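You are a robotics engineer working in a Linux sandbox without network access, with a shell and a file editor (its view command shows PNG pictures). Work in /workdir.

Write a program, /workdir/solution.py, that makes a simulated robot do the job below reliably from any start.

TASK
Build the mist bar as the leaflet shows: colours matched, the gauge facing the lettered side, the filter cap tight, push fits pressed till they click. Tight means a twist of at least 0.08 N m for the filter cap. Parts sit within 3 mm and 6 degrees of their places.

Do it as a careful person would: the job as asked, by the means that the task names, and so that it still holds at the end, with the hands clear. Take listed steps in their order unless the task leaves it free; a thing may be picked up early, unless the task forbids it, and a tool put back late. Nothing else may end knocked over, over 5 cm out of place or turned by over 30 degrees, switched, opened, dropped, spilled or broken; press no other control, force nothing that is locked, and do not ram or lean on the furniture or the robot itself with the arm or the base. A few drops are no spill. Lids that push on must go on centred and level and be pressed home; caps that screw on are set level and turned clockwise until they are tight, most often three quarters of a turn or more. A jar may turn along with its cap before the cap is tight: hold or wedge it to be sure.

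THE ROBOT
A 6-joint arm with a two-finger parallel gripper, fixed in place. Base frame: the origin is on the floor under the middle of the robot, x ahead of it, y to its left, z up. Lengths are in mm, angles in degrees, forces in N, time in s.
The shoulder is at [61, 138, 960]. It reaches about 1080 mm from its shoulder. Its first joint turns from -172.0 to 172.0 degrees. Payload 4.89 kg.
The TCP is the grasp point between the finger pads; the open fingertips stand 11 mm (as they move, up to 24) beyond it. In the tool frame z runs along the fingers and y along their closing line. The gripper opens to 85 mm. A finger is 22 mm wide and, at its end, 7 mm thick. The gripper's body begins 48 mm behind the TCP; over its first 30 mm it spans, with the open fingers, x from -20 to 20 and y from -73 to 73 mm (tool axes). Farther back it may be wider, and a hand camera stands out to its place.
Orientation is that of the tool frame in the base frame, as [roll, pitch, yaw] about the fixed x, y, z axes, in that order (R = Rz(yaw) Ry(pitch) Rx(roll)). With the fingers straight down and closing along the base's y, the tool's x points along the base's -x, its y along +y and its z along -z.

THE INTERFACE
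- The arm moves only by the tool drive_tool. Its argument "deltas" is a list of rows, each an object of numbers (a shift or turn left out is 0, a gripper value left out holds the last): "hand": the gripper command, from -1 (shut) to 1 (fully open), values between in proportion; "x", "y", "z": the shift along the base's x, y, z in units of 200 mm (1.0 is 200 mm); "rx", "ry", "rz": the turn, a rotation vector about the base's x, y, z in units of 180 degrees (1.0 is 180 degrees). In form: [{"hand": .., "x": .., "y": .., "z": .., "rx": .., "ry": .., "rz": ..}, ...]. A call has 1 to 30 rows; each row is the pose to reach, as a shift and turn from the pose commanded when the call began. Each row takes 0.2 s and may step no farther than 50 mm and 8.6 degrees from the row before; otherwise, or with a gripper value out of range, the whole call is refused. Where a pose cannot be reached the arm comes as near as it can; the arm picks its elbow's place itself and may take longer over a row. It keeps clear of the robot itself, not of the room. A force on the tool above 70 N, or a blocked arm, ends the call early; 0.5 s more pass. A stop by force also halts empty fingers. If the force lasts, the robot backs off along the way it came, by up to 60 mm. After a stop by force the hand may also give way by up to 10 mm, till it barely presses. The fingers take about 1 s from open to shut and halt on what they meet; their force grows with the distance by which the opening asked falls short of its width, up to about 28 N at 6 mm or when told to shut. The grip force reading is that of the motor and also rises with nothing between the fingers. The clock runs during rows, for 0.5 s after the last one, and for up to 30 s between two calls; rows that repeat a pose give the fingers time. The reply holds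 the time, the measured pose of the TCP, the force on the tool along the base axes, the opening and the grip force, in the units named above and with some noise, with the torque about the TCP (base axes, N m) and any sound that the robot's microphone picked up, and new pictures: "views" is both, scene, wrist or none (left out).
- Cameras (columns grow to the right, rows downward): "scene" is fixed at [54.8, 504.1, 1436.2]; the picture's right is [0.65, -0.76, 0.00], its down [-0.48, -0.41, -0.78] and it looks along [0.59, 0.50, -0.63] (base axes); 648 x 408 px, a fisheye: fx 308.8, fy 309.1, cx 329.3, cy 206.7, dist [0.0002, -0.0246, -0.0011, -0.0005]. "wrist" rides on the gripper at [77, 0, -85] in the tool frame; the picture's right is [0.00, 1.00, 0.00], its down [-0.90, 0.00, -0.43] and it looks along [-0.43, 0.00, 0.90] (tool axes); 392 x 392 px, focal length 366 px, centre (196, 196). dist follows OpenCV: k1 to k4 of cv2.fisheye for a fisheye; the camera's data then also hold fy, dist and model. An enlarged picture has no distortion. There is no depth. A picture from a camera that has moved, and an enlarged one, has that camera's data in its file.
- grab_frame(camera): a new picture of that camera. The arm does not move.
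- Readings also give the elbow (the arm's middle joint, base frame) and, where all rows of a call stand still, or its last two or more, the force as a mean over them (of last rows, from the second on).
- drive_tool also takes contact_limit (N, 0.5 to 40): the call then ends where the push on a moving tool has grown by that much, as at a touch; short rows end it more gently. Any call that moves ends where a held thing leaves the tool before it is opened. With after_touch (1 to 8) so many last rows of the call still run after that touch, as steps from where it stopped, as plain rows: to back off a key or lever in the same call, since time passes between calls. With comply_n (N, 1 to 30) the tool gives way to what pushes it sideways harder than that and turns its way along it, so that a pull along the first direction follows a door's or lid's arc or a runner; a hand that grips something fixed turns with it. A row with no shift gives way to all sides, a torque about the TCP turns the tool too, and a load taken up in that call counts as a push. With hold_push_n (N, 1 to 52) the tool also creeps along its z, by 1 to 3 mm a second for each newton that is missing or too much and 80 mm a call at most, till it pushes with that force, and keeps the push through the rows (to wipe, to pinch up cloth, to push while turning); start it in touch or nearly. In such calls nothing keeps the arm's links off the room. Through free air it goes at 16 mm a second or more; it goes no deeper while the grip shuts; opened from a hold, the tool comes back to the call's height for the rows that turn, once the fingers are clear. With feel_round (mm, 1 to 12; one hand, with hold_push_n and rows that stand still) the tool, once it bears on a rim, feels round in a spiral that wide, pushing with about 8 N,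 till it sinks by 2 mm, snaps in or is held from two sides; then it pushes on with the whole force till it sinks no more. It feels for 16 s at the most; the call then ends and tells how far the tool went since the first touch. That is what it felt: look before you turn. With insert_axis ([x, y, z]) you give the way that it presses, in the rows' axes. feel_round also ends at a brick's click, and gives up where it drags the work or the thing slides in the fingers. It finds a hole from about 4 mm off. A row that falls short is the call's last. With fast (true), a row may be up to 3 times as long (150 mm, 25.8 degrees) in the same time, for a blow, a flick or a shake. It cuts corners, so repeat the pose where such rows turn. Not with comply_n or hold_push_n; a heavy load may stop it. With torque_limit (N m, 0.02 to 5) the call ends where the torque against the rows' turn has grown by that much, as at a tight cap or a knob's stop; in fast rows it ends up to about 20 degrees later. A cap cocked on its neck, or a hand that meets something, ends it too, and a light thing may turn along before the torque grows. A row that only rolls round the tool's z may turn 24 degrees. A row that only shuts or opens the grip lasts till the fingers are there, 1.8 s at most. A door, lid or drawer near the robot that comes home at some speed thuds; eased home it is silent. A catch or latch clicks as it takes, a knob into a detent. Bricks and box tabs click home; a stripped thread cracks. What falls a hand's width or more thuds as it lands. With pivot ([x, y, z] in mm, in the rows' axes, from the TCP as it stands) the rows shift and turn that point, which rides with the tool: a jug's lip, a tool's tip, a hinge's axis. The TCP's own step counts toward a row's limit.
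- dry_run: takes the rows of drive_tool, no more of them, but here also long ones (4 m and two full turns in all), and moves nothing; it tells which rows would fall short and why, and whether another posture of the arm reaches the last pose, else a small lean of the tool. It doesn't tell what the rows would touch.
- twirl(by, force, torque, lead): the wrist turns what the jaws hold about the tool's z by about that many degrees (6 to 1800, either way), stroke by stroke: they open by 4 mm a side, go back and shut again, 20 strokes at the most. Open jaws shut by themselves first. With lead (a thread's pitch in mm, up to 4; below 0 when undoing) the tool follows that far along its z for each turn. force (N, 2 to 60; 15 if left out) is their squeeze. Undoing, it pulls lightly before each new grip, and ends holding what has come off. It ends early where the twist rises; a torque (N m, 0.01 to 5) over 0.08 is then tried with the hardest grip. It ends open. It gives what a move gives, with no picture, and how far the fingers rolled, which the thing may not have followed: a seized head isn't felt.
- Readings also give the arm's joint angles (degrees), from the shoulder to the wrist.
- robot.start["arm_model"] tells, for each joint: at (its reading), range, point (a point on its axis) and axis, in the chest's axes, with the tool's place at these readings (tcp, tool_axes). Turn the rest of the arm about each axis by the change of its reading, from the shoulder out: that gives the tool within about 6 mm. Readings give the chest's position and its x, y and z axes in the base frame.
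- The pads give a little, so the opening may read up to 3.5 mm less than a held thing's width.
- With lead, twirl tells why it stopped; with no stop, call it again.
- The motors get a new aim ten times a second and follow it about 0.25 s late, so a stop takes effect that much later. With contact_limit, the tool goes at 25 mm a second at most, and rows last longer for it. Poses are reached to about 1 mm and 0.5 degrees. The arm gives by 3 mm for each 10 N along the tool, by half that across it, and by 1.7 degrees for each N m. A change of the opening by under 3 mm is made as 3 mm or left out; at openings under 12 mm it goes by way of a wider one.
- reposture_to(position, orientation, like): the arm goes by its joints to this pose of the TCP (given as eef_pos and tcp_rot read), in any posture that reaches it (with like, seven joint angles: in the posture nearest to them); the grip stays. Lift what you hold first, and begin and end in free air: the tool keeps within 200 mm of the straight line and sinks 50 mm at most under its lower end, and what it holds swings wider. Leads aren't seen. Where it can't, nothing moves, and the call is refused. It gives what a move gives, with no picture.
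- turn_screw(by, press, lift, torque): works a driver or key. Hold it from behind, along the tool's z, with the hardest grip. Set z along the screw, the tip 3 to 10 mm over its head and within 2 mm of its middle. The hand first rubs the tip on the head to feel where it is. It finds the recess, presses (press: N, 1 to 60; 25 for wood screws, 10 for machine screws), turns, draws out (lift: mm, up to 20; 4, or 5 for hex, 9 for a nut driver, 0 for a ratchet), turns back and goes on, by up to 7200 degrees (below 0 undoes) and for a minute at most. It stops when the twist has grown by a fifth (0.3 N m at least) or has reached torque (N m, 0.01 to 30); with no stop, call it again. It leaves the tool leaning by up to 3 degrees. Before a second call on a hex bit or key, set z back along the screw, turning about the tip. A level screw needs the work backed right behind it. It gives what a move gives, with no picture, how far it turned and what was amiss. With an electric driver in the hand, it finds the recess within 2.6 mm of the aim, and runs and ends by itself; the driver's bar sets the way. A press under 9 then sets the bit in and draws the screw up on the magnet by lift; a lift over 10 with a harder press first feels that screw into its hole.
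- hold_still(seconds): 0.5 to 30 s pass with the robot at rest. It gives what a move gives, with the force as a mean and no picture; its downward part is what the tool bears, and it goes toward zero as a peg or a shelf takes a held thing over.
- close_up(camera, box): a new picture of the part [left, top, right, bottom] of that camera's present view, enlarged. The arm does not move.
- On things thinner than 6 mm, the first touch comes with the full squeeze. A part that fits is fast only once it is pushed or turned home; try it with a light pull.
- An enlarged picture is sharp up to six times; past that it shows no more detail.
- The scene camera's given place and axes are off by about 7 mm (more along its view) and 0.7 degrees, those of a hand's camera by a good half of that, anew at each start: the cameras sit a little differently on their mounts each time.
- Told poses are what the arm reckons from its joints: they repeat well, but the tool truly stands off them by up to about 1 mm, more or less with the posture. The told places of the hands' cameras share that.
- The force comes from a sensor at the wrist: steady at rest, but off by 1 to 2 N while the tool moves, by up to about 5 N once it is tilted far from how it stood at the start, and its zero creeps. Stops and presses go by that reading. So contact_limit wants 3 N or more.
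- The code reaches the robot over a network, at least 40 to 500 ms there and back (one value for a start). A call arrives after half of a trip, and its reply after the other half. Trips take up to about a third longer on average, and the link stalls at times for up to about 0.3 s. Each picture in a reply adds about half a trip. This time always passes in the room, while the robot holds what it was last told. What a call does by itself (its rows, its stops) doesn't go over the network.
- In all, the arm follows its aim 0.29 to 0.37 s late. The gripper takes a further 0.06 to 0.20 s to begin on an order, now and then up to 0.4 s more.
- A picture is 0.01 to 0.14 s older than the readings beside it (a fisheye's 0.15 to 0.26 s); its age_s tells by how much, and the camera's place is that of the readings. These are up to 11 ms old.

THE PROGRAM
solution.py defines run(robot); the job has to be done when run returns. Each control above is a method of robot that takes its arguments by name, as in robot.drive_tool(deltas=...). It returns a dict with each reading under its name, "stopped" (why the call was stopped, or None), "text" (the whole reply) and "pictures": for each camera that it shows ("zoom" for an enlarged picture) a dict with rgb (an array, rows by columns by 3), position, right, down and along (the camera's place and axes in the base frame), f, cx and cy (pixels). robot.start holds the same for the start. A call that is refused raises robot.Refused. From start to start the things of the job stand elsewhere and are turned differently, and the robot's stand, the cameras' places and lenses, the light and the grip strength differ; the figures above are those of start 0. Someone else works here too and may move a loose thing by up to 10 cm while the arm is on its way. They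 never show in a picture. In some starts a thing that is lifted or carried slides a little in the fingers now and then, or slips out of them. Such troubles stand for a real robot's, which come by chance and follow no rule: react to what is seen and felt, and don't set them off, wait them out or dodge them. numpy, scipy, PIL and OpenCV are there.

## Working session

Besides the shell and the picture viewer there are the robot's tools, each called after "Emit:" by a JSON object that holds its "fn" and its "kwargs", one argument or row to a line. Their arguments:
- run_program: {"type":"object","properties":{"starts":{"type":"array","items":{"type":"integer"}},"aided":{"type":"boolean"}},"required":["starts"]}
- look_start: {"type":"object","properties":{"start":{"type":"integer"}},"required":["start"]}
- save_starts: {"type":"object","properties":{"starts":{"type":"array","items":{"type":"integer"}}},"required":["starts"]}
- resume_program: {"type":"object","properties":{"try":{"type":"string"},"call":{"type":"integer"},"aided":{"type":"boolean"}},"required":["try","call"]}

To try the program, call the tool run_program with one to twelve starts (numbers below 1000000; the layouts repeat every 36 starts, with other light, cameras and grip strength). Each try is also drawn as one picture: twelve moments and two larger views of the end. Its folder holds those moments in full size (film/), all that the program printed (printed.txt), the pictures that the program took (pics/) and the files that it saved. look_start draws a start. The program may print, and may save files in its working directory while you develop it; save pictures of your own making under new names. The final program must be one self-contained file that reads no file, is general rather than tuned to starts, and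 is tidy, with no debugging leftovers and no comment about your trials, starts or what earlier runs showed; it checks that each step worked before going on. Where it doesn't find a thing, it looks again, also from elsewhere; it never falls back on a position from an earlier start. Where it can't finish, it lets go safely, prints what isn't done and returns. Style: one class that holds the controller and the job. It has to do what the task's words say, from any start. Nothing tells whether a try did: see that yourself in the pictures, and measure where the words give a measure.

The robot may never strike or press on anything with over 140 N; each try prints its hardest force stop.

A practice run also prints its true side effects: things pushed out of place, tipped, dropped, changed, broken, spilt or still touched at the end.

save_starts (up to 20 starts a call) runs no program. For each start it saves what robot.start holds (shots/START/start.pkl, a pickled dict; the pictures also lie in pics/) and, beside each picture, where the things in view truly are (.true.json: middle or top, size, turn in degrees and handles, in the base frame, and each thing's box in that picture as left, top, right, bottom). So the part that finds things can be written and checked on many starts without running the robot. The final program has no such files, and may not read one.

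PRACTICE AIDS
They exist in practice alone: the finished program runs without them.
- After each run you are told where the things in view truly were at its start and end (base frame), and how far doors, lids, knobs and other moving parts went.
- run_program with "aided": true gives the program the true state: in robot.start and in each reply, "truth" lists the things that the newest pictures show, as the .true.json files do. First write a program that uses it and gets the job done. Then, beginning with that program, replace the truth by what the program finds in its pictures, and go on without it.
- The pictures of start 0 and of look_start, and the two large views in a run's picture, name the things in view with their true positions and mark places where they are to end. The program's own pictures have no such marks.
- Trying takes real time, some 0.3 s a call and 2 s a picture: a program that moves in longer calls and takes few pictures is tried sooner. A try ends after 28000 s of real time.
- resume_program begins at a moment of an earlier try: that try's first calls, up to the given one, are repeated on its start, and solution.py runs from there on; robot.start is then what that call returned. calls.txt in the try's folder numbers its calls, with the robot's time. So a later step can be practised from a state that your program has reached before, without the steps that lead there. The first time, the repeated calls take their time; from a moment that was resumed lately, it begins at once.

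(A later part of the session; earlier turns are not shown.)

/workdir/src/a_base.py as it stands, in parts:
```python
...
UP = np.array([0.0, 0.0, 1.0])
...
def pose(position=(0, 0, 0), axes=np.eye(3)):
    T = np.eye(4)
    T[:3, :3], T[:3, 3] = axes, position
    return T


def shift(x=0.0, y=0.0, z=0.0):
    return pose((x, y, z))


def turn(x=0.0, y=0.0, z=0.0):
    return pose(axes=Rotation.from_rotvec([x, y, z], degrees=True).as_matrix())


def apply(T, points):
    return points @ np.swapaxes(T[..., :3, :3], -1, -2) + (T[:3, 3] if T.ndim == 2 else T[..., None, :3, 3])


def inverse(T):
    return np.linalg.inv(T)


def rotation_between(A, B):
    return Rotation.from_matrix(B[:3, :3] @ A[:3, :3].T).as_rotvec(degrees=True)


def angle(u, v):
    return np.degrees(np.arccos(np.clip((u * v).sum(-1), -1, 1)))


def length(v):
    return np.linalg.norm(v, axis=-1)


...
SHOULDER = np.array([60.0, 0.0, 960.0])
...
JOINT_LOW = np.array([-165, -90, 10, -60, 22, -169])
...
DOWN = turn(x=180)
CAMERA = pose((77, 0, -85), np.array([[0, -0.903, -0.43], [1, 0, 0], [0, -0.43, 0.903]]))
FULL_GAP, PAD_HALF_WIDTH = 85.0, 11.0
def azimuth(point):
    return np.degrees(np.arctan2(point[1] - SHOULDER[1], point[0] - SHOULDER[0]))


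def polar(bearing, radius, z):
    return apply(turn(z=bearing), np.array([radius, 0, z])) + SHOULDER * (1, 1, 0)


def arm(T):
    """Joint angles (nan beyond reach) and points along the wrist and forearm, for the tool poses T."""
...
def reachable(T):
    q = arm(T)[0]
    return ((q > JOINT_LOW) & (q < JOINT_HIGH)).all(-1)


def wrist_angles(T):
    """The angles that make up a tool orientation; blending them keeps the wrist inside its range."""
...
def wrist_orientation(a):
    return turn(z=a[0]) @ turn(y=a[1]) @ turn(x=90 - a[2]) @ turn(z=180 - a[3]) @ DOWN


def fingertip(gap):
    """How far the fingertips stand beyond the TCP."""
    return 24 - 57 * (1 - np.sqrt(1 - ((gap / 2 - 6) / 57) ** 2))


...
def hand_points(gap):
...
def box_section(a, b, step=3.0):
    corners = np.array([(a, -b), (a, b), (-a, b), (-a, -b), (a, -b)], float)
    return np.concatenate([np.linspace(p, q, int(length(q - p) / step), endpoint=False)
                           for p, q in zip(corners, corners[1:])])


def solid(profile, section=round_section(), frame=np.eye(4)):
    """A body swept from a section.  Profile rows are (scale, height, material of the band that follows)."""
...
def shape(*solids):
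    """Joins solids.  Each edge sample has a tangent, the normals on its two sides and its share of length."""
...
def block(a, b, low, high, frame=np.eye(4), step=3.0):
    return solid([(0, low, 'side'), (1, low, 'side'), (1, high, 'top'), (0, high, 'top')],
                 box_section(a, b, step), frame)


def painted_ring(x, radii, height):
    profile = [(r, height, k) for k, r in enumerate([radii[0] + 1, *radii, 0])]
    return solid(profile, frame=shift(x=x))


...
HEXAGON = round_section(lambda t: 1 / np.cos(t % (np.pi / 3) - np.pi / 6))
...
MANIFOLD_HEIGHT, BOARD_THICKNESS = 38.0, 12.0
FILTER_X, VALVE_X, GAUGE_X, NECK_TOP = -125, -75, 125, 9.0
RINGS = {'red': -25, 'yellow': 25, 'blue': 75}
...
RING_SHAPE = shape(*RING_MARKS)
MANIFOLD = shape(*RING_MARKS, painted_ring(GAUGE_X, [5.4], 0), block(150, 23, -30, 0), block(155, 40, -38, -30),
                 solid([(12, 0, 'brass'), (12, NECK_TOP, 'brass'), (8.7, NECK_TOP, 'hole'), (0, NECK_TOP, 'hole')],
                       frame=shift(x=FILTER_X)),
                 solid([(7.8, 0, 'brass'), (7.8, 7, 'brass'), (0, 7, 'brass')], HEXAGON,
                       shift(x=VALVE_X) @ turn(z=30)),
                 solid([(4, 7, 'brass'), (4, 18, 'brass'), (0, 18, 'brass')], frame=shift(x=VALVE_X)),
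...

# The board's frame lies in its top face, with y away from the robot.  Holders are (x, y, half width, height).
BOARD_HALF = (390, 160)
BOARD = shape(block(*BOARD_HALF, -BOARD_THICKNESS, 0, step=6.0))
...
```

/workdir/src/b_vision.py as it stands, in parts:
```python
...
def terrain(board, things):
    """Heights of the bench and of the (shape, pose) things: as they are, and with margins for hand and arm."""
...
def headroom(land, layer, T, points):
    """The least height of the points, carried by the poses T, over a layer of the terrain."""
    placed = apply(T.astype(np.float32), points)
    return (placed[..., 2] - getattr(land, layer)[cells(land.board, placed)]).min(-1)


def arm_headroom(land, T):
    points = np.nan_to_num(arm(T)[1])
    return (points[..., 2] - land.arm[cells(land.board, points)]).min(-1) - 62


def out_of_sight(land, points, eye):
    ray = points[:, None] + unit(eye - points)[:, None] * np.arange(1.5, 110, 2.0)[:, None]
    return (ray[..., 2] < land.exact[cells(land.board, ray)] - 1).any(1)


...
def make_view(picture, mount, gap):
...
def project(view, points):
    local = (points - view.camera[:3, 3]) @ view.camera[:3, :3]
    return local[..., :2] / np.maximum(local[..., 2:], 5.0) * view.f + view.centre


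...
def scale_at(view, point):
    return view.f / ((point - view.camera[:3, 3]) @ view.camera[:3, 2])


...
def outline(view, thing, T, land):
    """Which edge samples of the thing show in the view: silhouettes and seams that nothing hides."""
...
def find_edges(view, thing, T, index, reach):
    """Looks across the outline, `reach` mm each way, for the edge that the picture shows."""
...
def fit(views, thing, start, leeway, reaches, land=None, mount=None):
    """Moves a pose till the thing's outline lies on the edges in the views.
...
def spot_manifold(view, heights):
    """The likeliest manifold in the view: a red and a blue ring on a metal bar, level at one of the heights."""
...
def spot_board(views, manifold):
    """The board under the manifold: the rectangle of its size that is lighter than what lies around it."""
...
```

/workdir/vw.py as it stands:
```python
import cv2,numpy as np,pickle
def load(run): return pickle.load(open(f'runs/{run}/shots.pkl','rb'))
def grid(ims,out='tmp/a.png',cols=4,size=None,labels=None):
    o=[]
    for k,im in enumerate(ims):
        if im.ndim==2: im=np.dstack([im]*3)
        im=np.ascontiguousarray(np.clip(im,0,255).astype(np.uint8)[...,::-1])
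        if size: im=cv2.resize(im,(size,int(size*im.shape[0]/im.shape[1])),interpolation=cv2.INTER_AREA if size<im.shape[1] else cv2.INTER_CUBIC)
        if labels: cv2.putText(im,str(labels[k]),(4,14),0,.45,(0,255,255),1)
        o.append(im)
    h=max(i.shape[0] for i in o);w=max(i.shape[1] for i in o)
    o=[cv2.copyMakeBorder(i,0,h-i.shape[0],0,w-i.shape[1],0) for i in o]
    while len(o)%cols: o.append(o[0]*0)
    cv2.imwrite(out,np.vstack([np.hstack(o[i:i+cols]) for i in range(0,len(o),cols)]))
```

```bash
cd /workdir && cat > t2.py <<'E'
import time,pickle
from vw import *
exec(open('src/a_base.py').read()+open('src/b_vision.py').read())
def draw(v,sh,T,z=2,land=None,im=None):
    if im is None: im=cv2.resize(v.rgb,None,fx=z,fy=z,interpolation=cv2.INTER_CUBIC)
    for u in project(v,apply(T,sh.points[outline(v,sh,T,land)])): cv2.circle(im,tuple(((u+.5)*z*16-8).astype(int).tolist()),14,(0,255,255),-1,cv2.LINE_AA,4)
    return im
ims=[]
for s in (0,41):
    S=load(f'006_start{s}'); x=pickle.load(open(f'tmp/cal{s}.pkl','rb')); M=shift(*x[:3])@turn(z=x[3])@shift(z=-.35); mount=shift(*x[6:9])@turn(*x[9:12])
    for k,p in enumerate([p for p in S if p['tag']=='calz']):
        v=make_view(p,mount,85); T=fit([v],RING_SHAPE,M,(1,1,1,.01,.01,.3),(2,1,.6)).pose
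        idx=outline(v,MANIFOLD,T,None); e=find_edges(v,MANIFOLD,T,idx,2)
        P=e.points; d=((e.pixels-project(v,apply(T,P)))*e.across).sum(1)
        o=[]
        for name,sel,dirn in (('top+y',(P[:,1]>22.9)&(P[:,2]>-.1),(0,1,0)),('top-y',(P[:,1]<-22.9)&(P[:,2]>-.1),(0,-1,0)),('base+y',(P[:,1]>39.9)&(abs(P[:,2]+30)<.1),(0,1,0)),('base-y',(P[:,1]<-39.9)&(abs(P[:,2]+30)<.1),(0,-1,0)),('low+y',(P[:,1]>39.9)&(P[:,2]<-37.9),(0,1,0)),('low-y',(P[:,1]<-39.9)&(P[:,2]<-37.9),(0,-1,0))):
            if sel.sum()>5:
                g=((project(v,apply(T,P+dirn))-project(v,apply(T,P)))*e.across).sum(1)
                o.append('%s %.2f'%(name,np.median((d/g)[sel])))
        print(s,apply(inverse(T),v.camera[:3,3]).round(),*o)
        if k in (1,2,4): ims.append(draw(v,MANIFOLD,T,1.5))
grid(ims,cols=3)
E
python3 t2.py
```

```text
0 [ -8.  -4. 295.] top+y -0.05 top-y -0.24 base+y -0.46 base-y -0.28
0 [ -32. -192.  193.] top+y -0.41 top-y 0.37 base-y -0.49 low-y -0.88
0 [ 86. -30. 257.] top+y -0.22 top-y -0.02 base+y -0.44 base-y -0.23
0 [ -3.   3. 295.] top+y -0.23 top-y -0.25 base+y -0.35 base-y -0.33
0 [ 91. 125. 224.] top+y 0.07 top-y -0.27 base+y 1.48 low+y -0.68
0 [-101.   -4.  257.] top+y -0.25 top-y -0.24 base+y -0.53 base-y -0.17
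0 [-41.  88. 258.] top+y -0.03 top-y -0.22 base+y 0.54 base-y -0.72 low+y -0.66
0 [-128.  -59.  215.] top+y -0.39 top-y -0.14 base+y -1.10 base-y 0.43 low-y -0.16
0 [ 97. -87. 216.] top+y -0.16 top-y 0.15 base+y -1.53 base-y 0.83 low-y -0.59
0 [ -24. -145.  388.] top+y -0.29 top-y -0.02 base+y -0.79 base-y 1.04 low-y -0.60
41 [ -8.  -3. 304.] top+y -0.03 top-y -0.25 base+y -0.62 base-y -0.17
41 [  15. -198.  200.] top+y -0.33 top-y 0.42 base-y -0.46 low-y -0.56
41 [ 93.  -8. 266.] top+y -0.24 top-y -0.16 base+y -0.33 base-y -0.28
41 [ -2.   3. 304.] top+y -0.25 top-y -0.31 base+y -0.32 base-y -0.41
41 [ 61. 149. 232.] top+y 0.14 top-y -0.48 base+y 1.05 low+y -0.76
41 [-101.  -25.  267.] top+y -0.26 top-y -0.20 base+y -0.52 base-y -0.22
41 [-62.  81. 266.] top+y -0.12 top-y -0.34 base+y 0.44 base-y -0.87 low+y -0.60
41 [-116.  -89.  222.] top+y -0.07 top-y -0.17 base+y -1.76 base-y 0.93 low-y -0.54
41 [117. -61. 225.] top+y -0.31 top-y -0.01 base+y -0.79 base-y 0.50 low-y -0.15
41 [   8. -146.  397.] top+y -0.38 top-y -0.07 base+y -0.76 base-y 1.34 low-y -0.50
```

View /workdir/tmp/a.png

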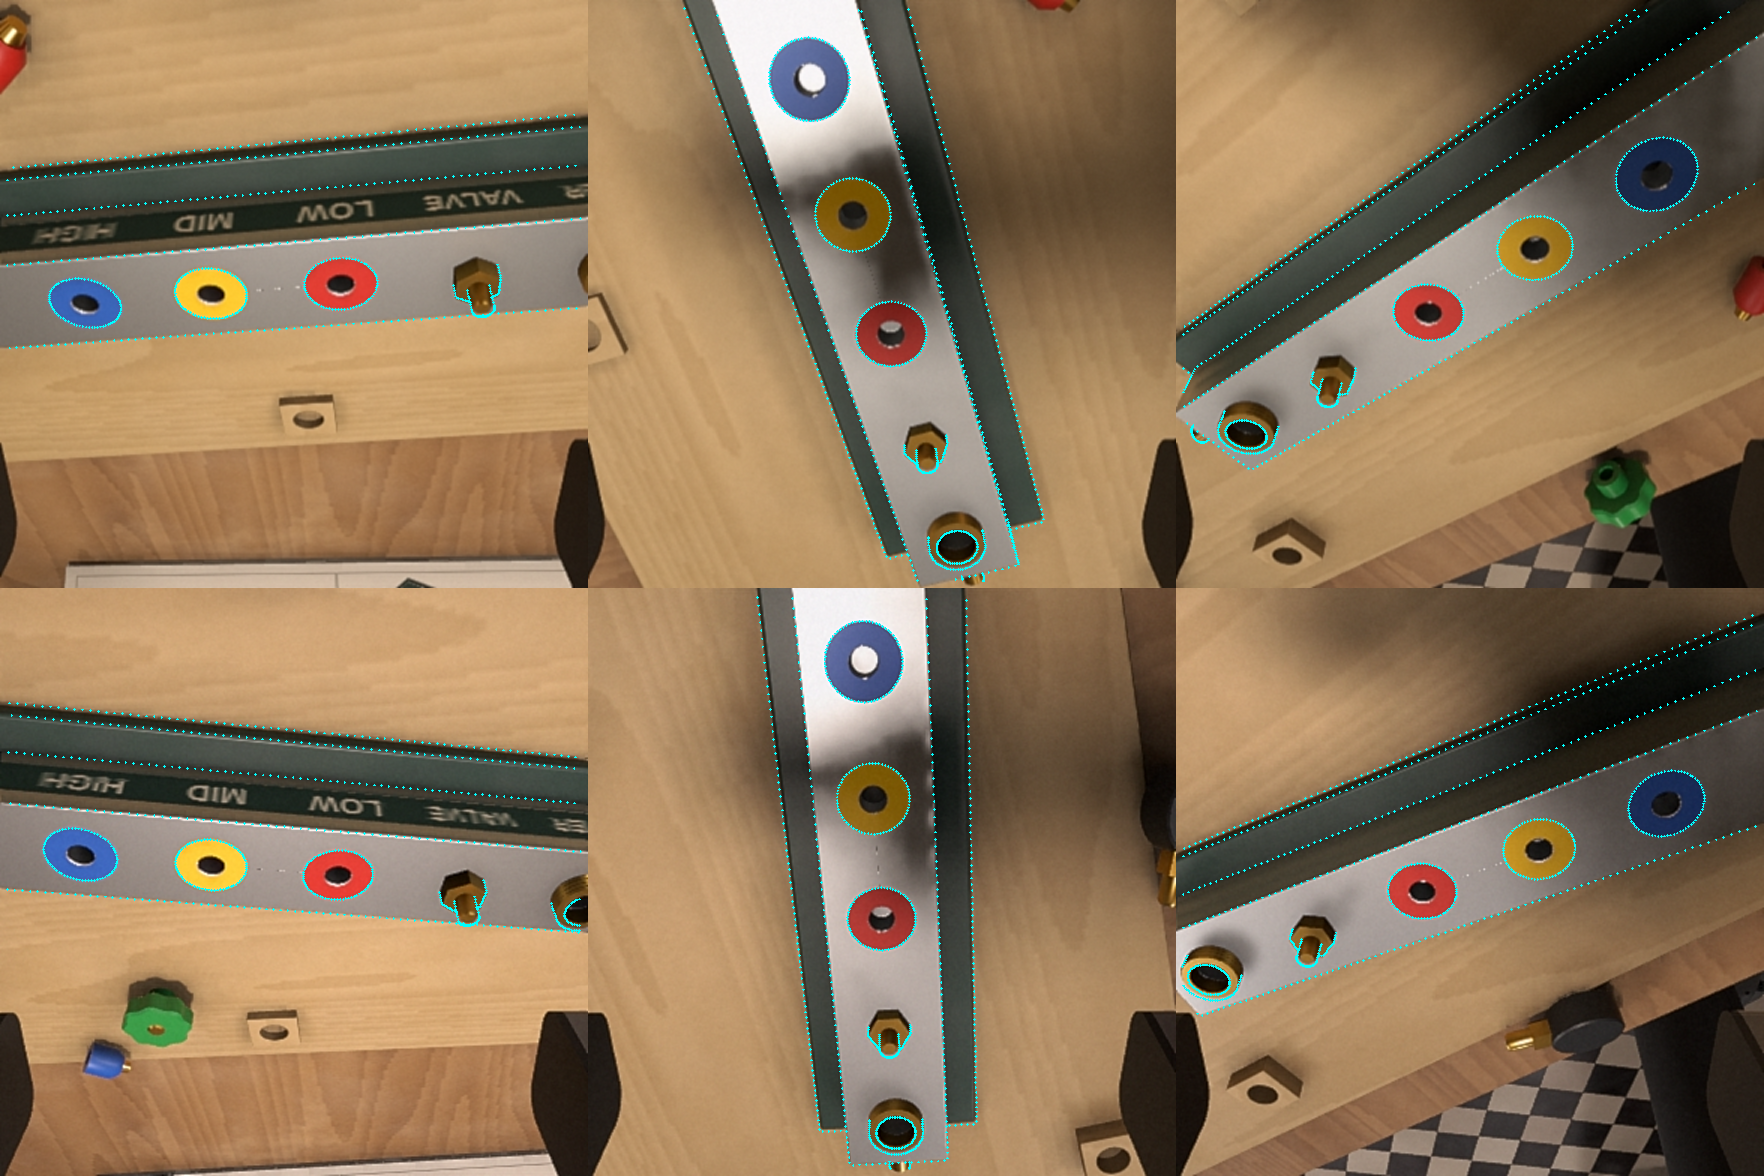

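```bash
cd /workdir && python3 - <<'E'
s=open('src/a_base.py').read()
a=s.index("FILTER_X, VALVE_X"); b=s.index("# The board's frame lies")
s=s[:a]+'''FILTER_X, VALVE_X, GAUGE_X, NECK_TOP = -125, -75, 125, 8.0
RINGS = {'red': -25, 'yellow': 25, 'blue': 75}
RISER_SIZES = {'red': 51, 'yellow': 63, 'blue': 75}
RING_MARKS = [painted_ring(x, 13.8, 0.35) for x in RINGS.values()]
FITTINGS = [solid([(12, 0, 'brass'), (12, NECK_TOP, 'brass'), (8.6, NECK_TOP, 'hole'), (0, NECK_TOP, 'hole')],
                  frame=shift(x=FILTER_X)),
            solid([(7.8, 0, 'brass'), (7.8, 7, 'brass'), (0, 7, 'brass')], HEXAGON, shift(x=VALVE_X) @ turn(z=30)),
            solid([(4, 7, 'brass'), (4, 17, 'brass'), (3, 18, 'brass'), (0, 18, 'brass')], frame=shift(x=VALVE_X))]
RING_ROW = shape(*RING_MARKS)
MANIFOLD_TOP = shape(*RING_MARKS, *FITTINGS, painted_ring(GAUGE_X, 5.4, 0),
                     solid([(1.01, -0.2, 'side'), (1, -0.2, 'top'), (0.99, -0.2, 'top')], box_section(149.7, 22.8)))
MANIFOLD = shape(*FITTINGS, block(150, 23, -32, 0), block(155, 40, -MANIFOLD_HEIGHT, -32),
                 solid([(5, 0, 'brass'), (5, 16, 'brass'), (0, 16, 'brass')], frame=shift(-150, 0, -15) @ turn(y=-90)))

'''+s[b:]
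s=s.replace('''def painted_ring(x, radii, height):
    profile = [(r, height, k) for k, r in enumerate([radii[0] + 1, *radii, 0])]
    return solid(profile, frame=shift(x=x))
''','''def painted_ring(x, radius, height):
    return solid([(radius + 1, height, 'top'), (radius, height, 'paint'), (0, height, 'paint')], frame=shift(x=x))
''')
s=s.replace('''def fingertip(gap):''','''def straight(start, goal, step):
    """Poses along the line from start to goal, `step` mm or 8 degrees apart at most."""
    way, spin = goal[:3, 3] - start[:3, 3], rotation_between(start, goal)
    count = int(max(length(way) / step, length(spin) / 8)) + 1
    return [pose(start[:3, 3] + way * t, turn(*spin * t)[:3, :3] @ start[:3, :3])
            for t in np.arange(1, count + 1) / count]


def swing(start, goal, z, step):
    """Poses from above start to above goal at the height z, round the base and drawn in where they are too far."""
    ends = [np.r_[azimuth(T[:3, 3]), length((T[:3, 3] - SHOULDER)[:2]), wrist_angles(T)] for T in (start, goal)]
    count = int(max(1.1 * length(goal[:2, 3] - start[:2, 3]) / step, abs(ends[1] - ends[0])[2:].sum() / 9)) + 2
    path = []
    for bearing, radius, *angles in np.linspace(*ends, count):
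        T = shift(*polar(bearing, radius, z)) @ wrist_orientation(angles)
        while not arm(T)[0][2] > JOINT_LOW[2] and radius > 400:
            radius -= 3
            T[:3, 3] = polar(bearing, radius, z)
        path.append(T)
    return np.array(path)


def fingertip(gap):''')
open('src/a_base.py','w').write(s)
E
cat > src/c_job.py <<'E'


# ---------------------------------------------------------------- the controller and the job

BENCH_HEIGHTS = (720, 745, 770, 795, 820)
SEARCH_BEARINGS = (40, 15, 65, -10, 90, -35, 115, -60)


class MistBarBuilder:
    def __init__(self, robot):
        self.robot, self.reply = robot, robot.start
        self.opening, self.mount = FULL_GAP, np.eye(4)
        self.board = self.manifold = self.held = None
        self.loose, self.mounted = {}, []
        self.clicked = False

    # ------------------------------------------------------------ moving

    def note(self, reply):
        self.reply = reply
        self.clicked |= 'snap' in reply['text'] or 'click' in reply['text']
        return reply

    def tool(self):
        return pose(self.reply['eef_pos'], Rotation.from_euler('xyz', self.reply['tcp_rot'], degrees=True).as_matrix())

    def drive(self, path, **options):
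        """Runs through the poses, reckoned from where the tool is.  False if something stopped it."""
        origin = self.tool()
        for first in range(0, len(path), 30):
            rows = [dict(zip(('x', 'y', 'z', 'rx', 'ry', 'rz'),
                             map(float, [*(T[:3, 3] - origin[:3, 3]) / 200, *rotation_between(origin, T) / 180])),
                         hand=float(2 * self.opening / FULL_GAP - 1)) for T in path[first:first + 30]]
            reply = self.note(self.robot.drive_tool(deltas=rows, **options))
            if reply['stopped'] or 'out of reach' in reply['text']:
                return False
            origin = path[first + len(rows) - 1]
        return True

    def move(self, goal, step=25.0, **options):
        return self.drive(straight(self.tool(), goal, step) + [goal], **options)

    def set_opening(self, gap):
        self.opening = min(gap, FULL_GAP)
        self.drive([self.tool()] * 2)

    def things(self, without=()):
        return [(MANIFOLD, self.manifold)]

    def land(self, without=()):
        return terrain(self.board, self.things(without))

    def cloud(self):
        return hand_points(self.reply['finger_gap'])

    def travel(self, goal):
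        """Goes up, over and down to the goal, no higher than the things on the way call for."""
        start, step = self.tool(), 42.0 if self.held is None else 25.0
        z = max(start[2, 3], goal[2, 3])
        path = swing(start, goal, z, step)
        if self.board is not None:
            land = self.land()
            for _ in range(2):
                z += max(0, 15 - headroom(land, 'wide', path, self.cloud()).min(), -arm_headroom(land, path).min())
                path = swing(start, goal, z, step)
        marks = [start, path[0], *path, path[-1], goal, goal]
        return self.drive([T for a, b in zip(marks, marks[1:]) for T in straight(a, b, 1.15 * step)])

    # ------------------------------------------------------------ looking

    def picture(self, point=None, radius=None):
        """The wrist camera's view, or an enlargement of what lies within the radius of the point."""
        if point is None:
            picture = self.note(self.robot.grab_frame(camera='wrist'))['pictures']['wrist']
        else:
            lens = self.robot.start['pictures']['wrist']
            whole = Record(camera=self.tool() @ CAMERA @ self.mount, f=lens['f'], centre=np.array([lens['cx'], lens['cy']]))
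            size = len(lens['rgb'])
            half = np.clip(radius * scale_at(whole, point), size / 12, size / 2)
            centre = np.clip(project(whole, point), half, size - half)
            box = [float(edge) for edge in np.round([*centre - half, *centre + half], 2)]
            picture = self.note(self.robot.close_up(camera='wrist', box=box))['pictures']['zoom']
        return make_view(picture, self.mount, self.reply['finger_gap'])

    def viewpoints(self, point, distance, leans):
        """Free tool poses from which the camera looks at the point, and the wrist roll of each."""
        options = list(product(range(-150, 151, 15), leans))
        poses = np.array([turn(z=azimuth(point)) @ turn(y=-out) @ turn(x=side) @ turn(z=180 + roll) @ DOWN
                          for roll, (out, side) in options])
        cameras = poses @ CAMERA
        poses[:, :3, 3] = point - distance * cameras[:, :3, 2] - cameras[:, :3, 3]
        land, cloud = self.land(), self.cloud()
        free = (reachable(poses) & (headroom(land, 'wide', poses, cloud) > 25) & (arm_headroom(land, poses) > 0)
                & (apply(poses, cloud)[..., 2].min(1) > self.board[2, 3] + 90))
        return poses[free], np.array([roll for roll, _ in options])[free]

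    def lookouts(self, point, distance, count, slant=30):
        """Poses for `count` steep and open views of the point, from well different directions."""
        poses, rolls = self.viewpoints(point, distance, list(product((-20, 0, 15, 30, 45), (-15, 0, 15))))
        if not len(poses):
            return self.lookouts(point, distance + 40, count) if distance < 600 else []
        sight, land = (poses @ CAMERA)[:, :3, 2], self.land(list(self.loose))
        around = point + 12 * np.r_[np.eye(3), -np.eye(3)[:2]]
        hidden = np.array([out_of_sight(land, around, point - distance * s).mean() for s in sight])
        cost = (np.maximum(angle(sight, -UP) - slant, 0) / 15 + angle(poses[:, :3, 2], -UP) / 60 + abs(rolls) / 200
                + 3 * hidden)
        apart = 4 * np.maximum(1 - angle(sight[:, None], sight) / 45, 0)
        if count == 1:
            return [poses[cost.argmin()]]
        pair = np.unravel_index((cost[:, None] + cost + apart).argmin(), apart.shape)
        return sorted(poses[list(pair)], key=lambda T: length(rotation_between(self.tool(), T)))

    def overview(self, bearing):
        self.travel(shift(*polar(bearing, 530, 1230)) @ turn(z=bearing + 180) @ DOWN @ turn(y=5))
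        return self.picture()

    def find_bench(self):
        """Finds the manifold from high up, then the board under it."""
        for bearing in SEARCH_BEARINGS:
            view = self.overview(bearing)
            spot = spot_manifold(view, BENCH_HEIGHTS)
            if spot.score > 0.8:
                found = fit([view], MANIFOLD, spot.pose, (5, 5, 15, 0.01, 0.01, 3), (6, 4, 3, 2, 2))
                bearing = azimuth(found.pose[:3, 3])
                views = [view] + [self.overview(bearing + side) for side in (-22, 22)]
                board = spot_board(views, found.pose)
                if board.score > 0.7:
                    self.manifold, self.board = found.pose, board.pose
                    return True
        return False

    def calibrate(self):
        """Solves for the camera's seat on the hand and the manifold's pose from many views of the rings."""
        middle = apply(self.manifold, RING_ROW.centre)
        poses, rolls = self.viewpoints(middle, 270, list(product((-25, 0, 25, 45), (-30, 0, 30))))
        keep = (angle((poses @ CAMERA)[:, :3, 2], -UP) < 55) & (abs(rolls) < 130)
        poses, rolls = poses[keep], rolls[keep]
        chosen = [np.argmin(abs(rolls) + angle(poses[:, :3, 2], -UP))]
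        while len(chosen) < 9:
            likeness = np.einsum('aij,bij,j->ab', poses[:, :3, :3], poses[chosen, :3, :3], [1, 1, 4])
            chosen.append(likeness.max(1).argmin())
        views = []
        for k in sorted(chosen, key=lambda k: rolls[k]):
            self.travel(poses[k])
            views.append(self.picture(middle, 90))
        rough = fit(views, MANIFOLD, self.manifold, (6, 6, 12, 0.01, 0.01, 3), (10, 10, 7, 7, 5, 3), mount=np.eye(4))
        fine = fit(views, RING_ROW, rough.pose, (3, 3, 3, 0.01, 0.01, 2), (5, 4, 3, 2, 1, 1, 0.7), mount=rough.mount)
        if fine.quality < 0.5:
            return False
        self.manifold, self.mount = fine.pose, fine.mount
        self.board[2, 3] = self.manifold[2, 3] - MANIFOLD_HEIGHT
        return True

    def sweep(self):
        """Views that cover the board and the bench round it."""
        views = []
        for x, y in [(x, -150) for x in (-345, -115, 115, 345)] + [(x, 90) for x in (345, 115, -115, -345)]:
            for T in self.lookouts(apply(self.board, np.array([x, y, 0])), 440, 1, slant=15):
                self.travel(T)
                views.append(self.picture())
        return views
E
cat > src/dev_data.py <<'E'


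import pickle, time, traceback
SHOTS=[]; TRUTH=[]; TAG=['']
def desc(T): return np.r_[T[:3,3],np.degrees(np.arctan2(T[1,0],T[0,0]))].round(1).tolist()
_mv=make_view
def make_view(picture,mount,gap):
    d={k:v for k,v in picture.items() if k!='rgb'}; d['png']=cv2.imencode('.png',np.asarray(picture['rgb']))[1]; d['gap']=gap; d['tag']=TAG[0]; SHOTS.append(d)
    return _mv(picture,mount,gap)
_note=MistBarBuilder.note
def note(self,reply):
    for t in reply.get('truth') or []:
        if not any(u['name']==t['name'] and length(np.array(u['centre'])-t['centre'])<8 for u in TRUTH): TRUTH.append(t)
    if reply['stopped'] or 'out of reach' in reply['text']: print('STOP',TAG[0],reply['text'][-300:])
    return _note(self,reply)
MistBarBuilder.note=note
def run(robot):
    b=MistBarBuilder(robot); b.note(robot.start)
    try:
        TAG[0]='over'; ok=b.find_bench(); m0=b.manifold.copy(); b0=b.board.copy()
        TAG[0]='cal'; ok=b.calibrate(); print('cal',ok,desc(b.manifold),b.mount[:3,3].round(1),rotation_between(np.eye(4),b.mount).round(2),b.reply['clock'])
        TAG[0]='sweep'; V=b.sweep()
        g=fit(V,BOARD,b.board,(8,8,.01,.01,.01,2),(12,8,5,3,2,2),b.land()); b.board=g.pose
        print('board',desc(b.board),round(g.quality,2),[(t['centre'],t['yaw']) for t in TRUTH if 'board' in t['name']],b.reply['clock'])
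        parts=[t for t in TRUTH if 'mist bar' not in t['name']]
        for k,t in enumerate(sorted(parts,key=lambda t:-azimuth(t['centre']))):
            P=np.array(t['centre'],float)
            for T in b.lookouts(P,250,2):
                TAG[0]=('part',t); b.travel(T); b.picture(P,55)
        print('parts',len(parts),len([t for t in TRUTH if 'mist bar' not in t['name']]),b.reply['clock'])
    except Exception: traceback.print_exc()
    pickle.dump(dict(shots=SHOTS,truth=TRUTH,mount=b.mount,manifold=b.manifold,board=b.board,m0=m0,b0=b0),open('data.pkl','wb'))
E
cat src/a_base.py src/b_vision.py src/c_job.py src/dev_data.py > solution.py; python3 -c "import solution"
```

```text
(no output)
```

Emit:
{"fn": "run_program", "kwargs": {
  "starts": [3,21,30],
  "aided": true
}}

```text
start 3: the program crashed; ended at 5 s after 2 calls; force stops 0; side effects: none; picture: runs/011_start3/film.png
truly, at the start (base frame, mm): mist bar manifold middle [627.0, 665.0, 760.0], turned 139.0 degrees; filter cartridge middle [552.0, 556.0, 754.0], turned 152.0 degrees; riser pipe middle [796.0, 397.0, 739.0], turned 113.0 degrees; mist nozzle middle [839.0, 616.0, 741.0], turned 131.0 degrees; riser pipe middle [802.0, 444.0, 763.0], turned -41.0 degrees; mist nozzle middle [727.0, 475.0, 741.0], turned -60.0 degrees; riser pipe middle [847.0, 404.0, 769.0], turned -41.0 degrees; mist nozzle middle [644.0, 474.0, 741.0], turned -9.0 degrees; filter cap middle [434.0, 679.0, 747.0], turned 56.0 degrees; valve wheel middle [672.0, 795.0, 743.0], turned -179.0 degrees; pressure gauge middle [264.0, 809.0, 741.0], turned -40.0 degrees
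truly, at the end (base frame, mm): mist bar manifold middle [627.0, 665.0, 760.0], turned 139.0 degrees; filter cartridge middle [552.0, 556.0, 754.0], turned 152.0 degrees; riser pipe middle [796.0, 397.0, 739.0], turned 113.0 degrees; mist nozzle middle [839.0, 616.0, 741.0], turned 131.0 degrees; riser pipe middle [802.0, 444.0, 763.0], turned -41.0 degrees; mist nozzle middle [727.0, 475.0, 741.0], turned -60.0 degrees; riser pipe middle [847.0, 404.0, 769.0], turned -41.0 degrees; mist nozzle middle [644.0, 474.0, 741.0], turned -9.0 degrees; filter cap middle [434.0, 679.0, 747.0], turned 56.0 degrees; valve wheel middle [672.0, 795.0, 743.0], turned -179.0 degrees; pressure gauge middle [264.0, 809.0, 741.0], turned -40.0 degrees
Traceback (most recent call last):
  File "solution.py", line 704, in run
    TAG[0]='over'; ok=b.find_bench(); m0=b.manifold.copy(); b0=b.board.copy()
                      ~~~~~~~~~~~~^^
  File "solution.py", line 643, in find_bench
    view = self.overview(bearing)
  File "solution.py", line 638, in overview
    return self.picture()
           ~~~~~~~~~~~~^^
  File "solution.py", line 606, in picture
    return make_view(picture, self.mount, self.reply['finger_gap'])
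                                          ~~~~~~~~~~^^^^^^^^^^^^^^
KeyError: 'finger_gap'
Traceback (most recent call last):
  File "solution.py", line 716, in run
    pickle.dump(dict(shots=SHOTS,truth=TRUTH,mount=b.mount,manifold=b.manifold,board=b.board,m0=m0,b0=b0),open('data.pkl','wb'))
                                                                                                ^^
UnboundLocalError: cannot access local variable 'm0' where it is not associated with a value

start 21: the program crashed; ended at 4 s after 2 calls; force stops 0; side effects: none; picture: runs/011_start21/film.png
truly, at the start (base frame, mm): mist bar manifold middle [715.0, 558.0, 760.0], turned -47.0 degrees; filter cartridge middle [426.0, 784.0, 754.0], turned 16.0 degrees; riser pipe middle [859.0, 358.0, 739.0], turned 36.0 degrees; mist nozzle middle [951.0, 536.0, 741.0], turned 47.0 degrees; riser pipe middle [889.0, 337.0, 763.0], turned -47.0 degrees; mist nozzle middle [599.0, 437.0, 729.0], turned 174.0 degrees; riser pipe middle [930.0, 294.0, 769.0], turned -47.0 degrees; mist nozzle middle [805.0, 364.0, 741.0], turned 113.0 degrees; filter cap middle [483.0, 603.0, 747.0], turned -8.0 degrees; valve wheel middle [488.0, 744.0, 743.0], turned 110.0 degrees; pressure gauge middle [585.0, 697.0, 741.0], turned -110.0 degrees
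truly, at the end (base frame, mm): mist bar manifold middle [715.0, 558.0, 760.0], turned -47.0 degrees; filter cartridge middle [426.0, 784.0, 754.0], turned 16.0 degrees; riser pipe middle [859.0, 358.0, 739.0], turned 36.0 degrees; mist nozzle middle [951.0, 536.0, 741.0], turned 47.0 degrees; riser pipe middle [889.0, 337.0, 763.0], turned -47.0 degrees; mist nozzle middle [599.0, 437.0, 729.0], turned 174.0 degrees; riser pipe middle [930.0, 294.0, 769.0], turned -47.0 degrees; mist nozzle middle [805.0, 364.0, 741.0], turned 113.0 degrees; filter cap middle [483.0, 603.0, 747.0], turned -8.0 degrees; valve wheel middle [488.0, 744.0, 743.0], turned 110.0 degrees; pressure gauge middle [585.0, 697.0, 741.0], turned -110.0 degrees
Traceback (most recent call last):
  File "solution.py", line 704, in run
    TAG[0]='over'; ok=b.find_bench(); m0=b.manifold.copy(); b0=b.board.copy()
                      ~~~~~~~~~~~~^^
  File "solution.py", line 643, in find_bench
    view = self.overview(bearing)
  File "solution.py", line 638, in overview
    return self.picture()
           ~~~~~~~~~~~~^^
  File "solution.py", line 606, in picture
    return make_view(picture, self.mount, self.reply['finger_gap'])
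                                          ~~~~~~~~~~^^^^^^^^^^^^^^
KeyError: 'finger_gap'
Traceback (most recent call last):
  File "solution.py", line 716, in run
    pickle.dump(dict(shots=SHOTS,truth=TRUTH,mount=b.mount,manifold=b.manifold,board=b.board,m0=m0,b0=b0),open('data.pkl','wb'))
                                                                                                ^^
UnboundLocalError: cannot access local variable 'm0' where it is not associated with a value

start 30: the program crashed; ended at 4 s after 2 calls; force stops 0; side effects: none; picture: runs/011_start30/film.png
truly, at the start (base frame, mm): mist bar manifold middle [666.0, 572.0, 760.0], turned 20.0 degrees; filter cartridge middle [450.0, 512.0, 754.0], turned -1.0 degrees; riser pipe middle [768.0, 304.0, 739.0], turned 109.0 degrees; mist nozzle middle [698.0, 370.0, 741.0], turned 54.0 degrees; riser pipe middle [773.0, 349.0, 763.0], turned -45.0 degrees; mist nozzle middle [409.0, 487.0, 729.0], turned 1.0 degrees; riser pipe middle [815.0, 306.0, 769.0], turned -45.0 degrees; mist nozzle middle [730.0, 166.0, 729.0], turned 10.0 degrees; filter cap middle [518.0, 729.0, 747.0], turned -29.0 degrees; valve wheel middle [536.0, 393.0, 736.0], turned 143.0 degrees; pressure gauge middle [417.0, 603.0, 741.0], turned -104.0 degrees
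truly, at the end (base frame, mm): mist bar manifold middle [666.0, 572.0, 760.0], turned 20.0 degrees; filter cartridge middle [450.0, 512.0, 754.0], turned -1.0 degrees; riser pipe middle [768.0, 304.0, 739.0], turned 109.0 degrees; mist nozzle middle [698.0, 370.0, 741.0], turned 54.0 degrees; riser pipe middle [773.0, 349.0, 763.0], turned -45.0 degrees; mist nozzle middle [409.0, 487.0, 729.0], turned 1.0 degrees; riser pipe middle [815.0, 306.0, 769.0], turned -45.0 degrees; mist nozzle middle [730.0, 166.0, 729.0], turned 10.0 degrees; filter cap middle [518.0, 729.0, 747.0], turned -29.0 degrees; valve wheel middle [536.0, 393.0, 736.0], turned 143.0 degrees; pressure gauge middle [417.0, 603.0, 741.0], turned -104.0 degrees
Traceback (most recent call last):
  File "solution.py", line 704, in run
    TAG[0]='over'; ok=b.find_bench(); m0=b.manifold.copy(); b0=b.board.copy()
                      ~~~~~~~~~~~~^^
  File "solution.py", line 643, in find_bench
    view = self.overview(bearing)
  File "solution.py", line 638, in overview
    return self.picture()
           ~~~~~~~~~~~~^^
  File "solution.py", line 606, in picture
    return make_view(picture, self.mount, self.reply['finger_gap'])
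                                          ~~~~~~~~~~^^^^^^^^^^^^^^
KeyError: 'finger_gap'
Traceback (most recent call last):
  File "solution.py", line 716, in run
    pickle.dump(dict(shots=SHOTS,truth=TRUTH,mount=b.mount,manifold=b.manifold,board=b.board,m0=m0,b0=b0),open('data.pkl','wb'))
                                                                                                ^^
UnboundLocalError: cannot access local variable 'm0' where it is not associated with a value
```

```bash
cd /workdir && python3 - <<'E'
s=open('src/c_job.py').read()
s=s.replace("self.note(self.robot.grab_frame(camera='wrist'))","self.robot.grab_frame(camera='wrist')").replace("self.note(self.robot.close_up(camera='wrist', box=box))","self.robot.close_up(camera='wrist', box=box)")
s=s.replace("self.clicked |= 'snap' in reply['text'] or 'click' in reply['text']","self.clicked |= any(line.startswith('heard') and ('snap' in line or 'click' in line)\n                            for line in reply['text'].splitlines())")
open('src/c_job.py','w').write(s)
s=open('src/dev_data.py').read()
a=s.index("_note=");b=s.index("def run")
s=s[:a]+'''def seen(reply):
    for t in reply.get('truth') or []:
        if not any(u['name']==t['name'] and length(np.array(u['centre'])-t['centre'])<8 for u in TRUTH): TRUTH.append(t)
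    if reply.get('stopped') or 'out of reach' in reply['text']: print('STOP',TAG[0],reply['text'][-300:])
    return reply
class Spy:
    def __init__(s,r): s.r=r; s.start=seen(r.start); s.Refused=r.Refused
    def __getattr__(s,n): return lambda **k: seen(getattr(s.r,n)(**k))
'''+s[b:].replace("MistBarBuilder(robot); b.note(robot.start)","MistBarBuilder(Spy(robot)); m0=b0=None")
open('src/dev_data.py','w').write(s)
E
cat src/a_base.py src/b_vision.py src/c_job.py src/dev_data.py > solution.py; python3 -c "import solution"
```

```text
(no output)
```

Emit:
{"fn": "run_program", "kwargs": {
  "starts": [21],
  "aided": true
}}

```text
start 21: the program ran to its end; ended at 240 s after 93 calls; force stops 0; side effects: none; picture: runs/012_start21/film.png
truly, at the start (base frame, mm): mist bar manifold middle [715.0, 558.0, 760.0], turned -47.0 degrees; filter cartridge middle [426.0, 784.0, 754.0], turned 16.0 degrees; riser pipe middle [859.0, 358.0, 739.0], turned 36.0 degrees; mist nozzle middle [951.0, 536.0, 741.0], turned 47.0 degrees; riser pipe middle [889.0, 337.0, 763.0], turned -47.0 degrees; mist nozzle middle [599.0, 437.0, 729.0], turned 174.0 degrees; riser pipe middle [930.0, 294.0, 769.0], turned -47.0 degrees; mist nozzle middle [805.0, 364.0, 741.0], turned 113.0 degrees; filter cap middle [483.0, 603.0, 747.0], turned -8.0 degrees; valve wheel middle [488.0, 744.0, 743.0], turned 110.0 degrees; pressure gauge middle [585.0, 697.0, 741.0], turned -110.0 degrees
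truly, at the end (base frame, mm): mist bar manifold middle [715.0, 558.0, 760.0], turned -47.0 degrees; filter cartridge middle [426.0, 784.0, 754.0], turned 16.0 degrees; riser pipe middle [859.0, 358.0, 739.0], turned 36.0 degrees; mist nozzle middle [951.0, 536.0, 741.0], turned 47.0 degrees; riser pipe middle [889.0, 337.0, 763.0], turned -47.0 degrees; mist nozzle middle [599.0, 437.0, 729.0], turned 174.0 degrees; riser pipe middle [930.0, 294.0, 769.0], turned -47.0 degrees; mist nozzle middle [805.0, 364.0, 741.0], turned 113.0 degrees; filter cap middle [483.0, 603.0, 747.0], turned -8.0 degrees; valve wheel middle [488.0, 744.0, 743.0], turned 110.0 degrees; pressure gauge middle [585.0, 697.0, 741.0], turned -110.0 degrees; mist bar board middle [726.0, 561.0, 732.0], turned -47.0 degrees
truly, parts that move: saucers drawer slides from 0 (shut) to 270 (open) mm: 0 at the start, 0 to 0 on the way, 0 at the end
cal True [719.4, 554.6, 770.0, -46.9] [0.2 3.1 4. ] [-0.06  0.01 -0.08] 63.8
board [725.9, 561.6, 732.0, -46.7] 0.64 [([726.0, 561.0, 732.0], -47.0)] 113.4
parts 10 11 240.1
```

```bash
cd /workdir && cat > dl.py <<'E'
import pickle,glob,time,sys,os,re
from vw import grid
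exec(''.join(open('/workdir/src/'+f).read() for f in ('a_base.py','b_vision.py','c_job.py')))
def desc(T): return np.r_[T[:3,3],np.degrees(np.arctan2(T[1,0],T[0,0]))].round(1).tolist()
def loadd(path):
    D=pickle.load(open(path,'rb')); D['start']=int(re.findall(r'start(\d+)',path)[0]); return D
def vw(d,mount): 
    v=make_view(dict(d,rgb=cv2.imdecode(d['png'],1)),mount,d['gap']); v.tag=d['tag']; return v
def draw(v,sh,T,z=2,land=None,im=None,col=(0,255,255)):
    if im is None: im=cv2.resize(v.rgb,None,fx=z,fy=z,interpolation=cv2.INTER_CUBIC)
    for u in project(v,apply(T,sh.points[outline(v,sh,T,land)])): cv2.circle(im,tuple(((u+.5)*z*16-8).astype(int).tolist()),12,col,-1,cv2.LINE_AA,4)
    return im
E
python3 - <<'E'
exec(open('/workdir/dl.py').read())
D=loadd('runs/012_start21/data.pkl')
import cProfile,pstats
p=cProfile.Profile(); p.enable(); L=terrain(D['board'],[(MANIFOLD,D['manifold'])]); p.disable(); pstats.Stats(p).sort_stats('tottime').print_stats(5)
grid([vw(d,D['mount']).rgb for d in D['shots']],cols=8,size=220)
E
```

```text
         87 function calls in 0.182 seconds

   Ordered by: internal time
   List reduced from 35 to 5 due to restriction <5>

   ncalls  tottime  percall  cumtime  percall filename:lineno(function)
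        4    0.083    0.021    0.083    0.021 {dilate}
        1    0.068    0.068    0.182    0.182 <string>:282(terrain)
        4    0.011    0.003    0.011    0.003 {method 'astype' of 'numpy.ndarray' objects}
        1    0.006    0.006    0.006    0.006 {morphologyEx}
        1    0.004    0.004    0.004    0.004 {method 'at' of 'numpy.ufunc' objects}
```

View /workdir/tmp/a.png

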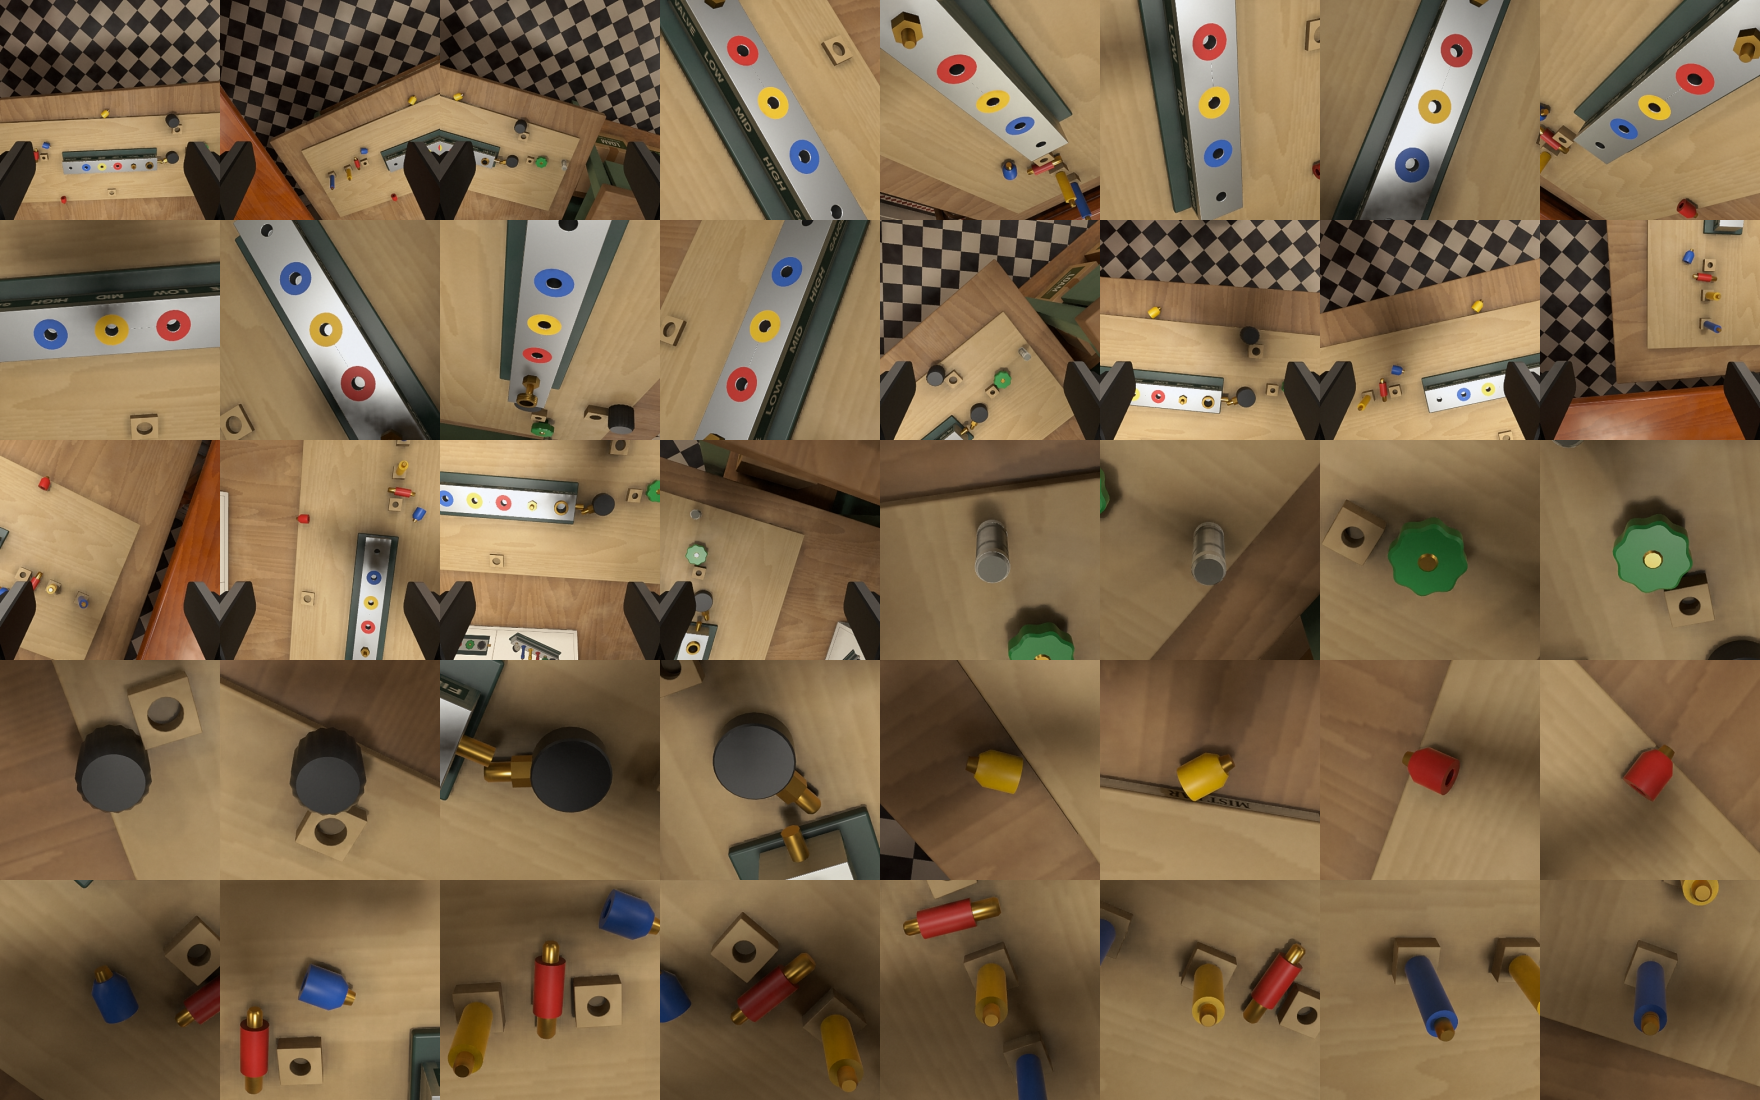

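```bash
cd /workdir && python3 - <<'E'
s=open('src/c_job.py').read()
s=s.replace('''        return terrain(self.board, self.things(without))
''','''        things = self.things(without)
        key = b''.join(T.tobytes() for _, T in things) + self.board.tobytes()
        if key not in self.maps:
            self.maps = dict(list(self.maps.items())[-2:], **{})
            self.maps[key] = terrain(self.board, things)
        return self.maps[key]
''').replace(", **{})",")").replace("self.loose, self.mounted = {}, []","self.loose, self.mounted, self.maps = {}, [], {}")
open('src/c_job.py','w').write(s)
E
cat src/a_base.py src/b_vision.py src/c_job.py src/dev_data.py > solution.py; python3 -c "import solution"
```

```text
(no output)
```

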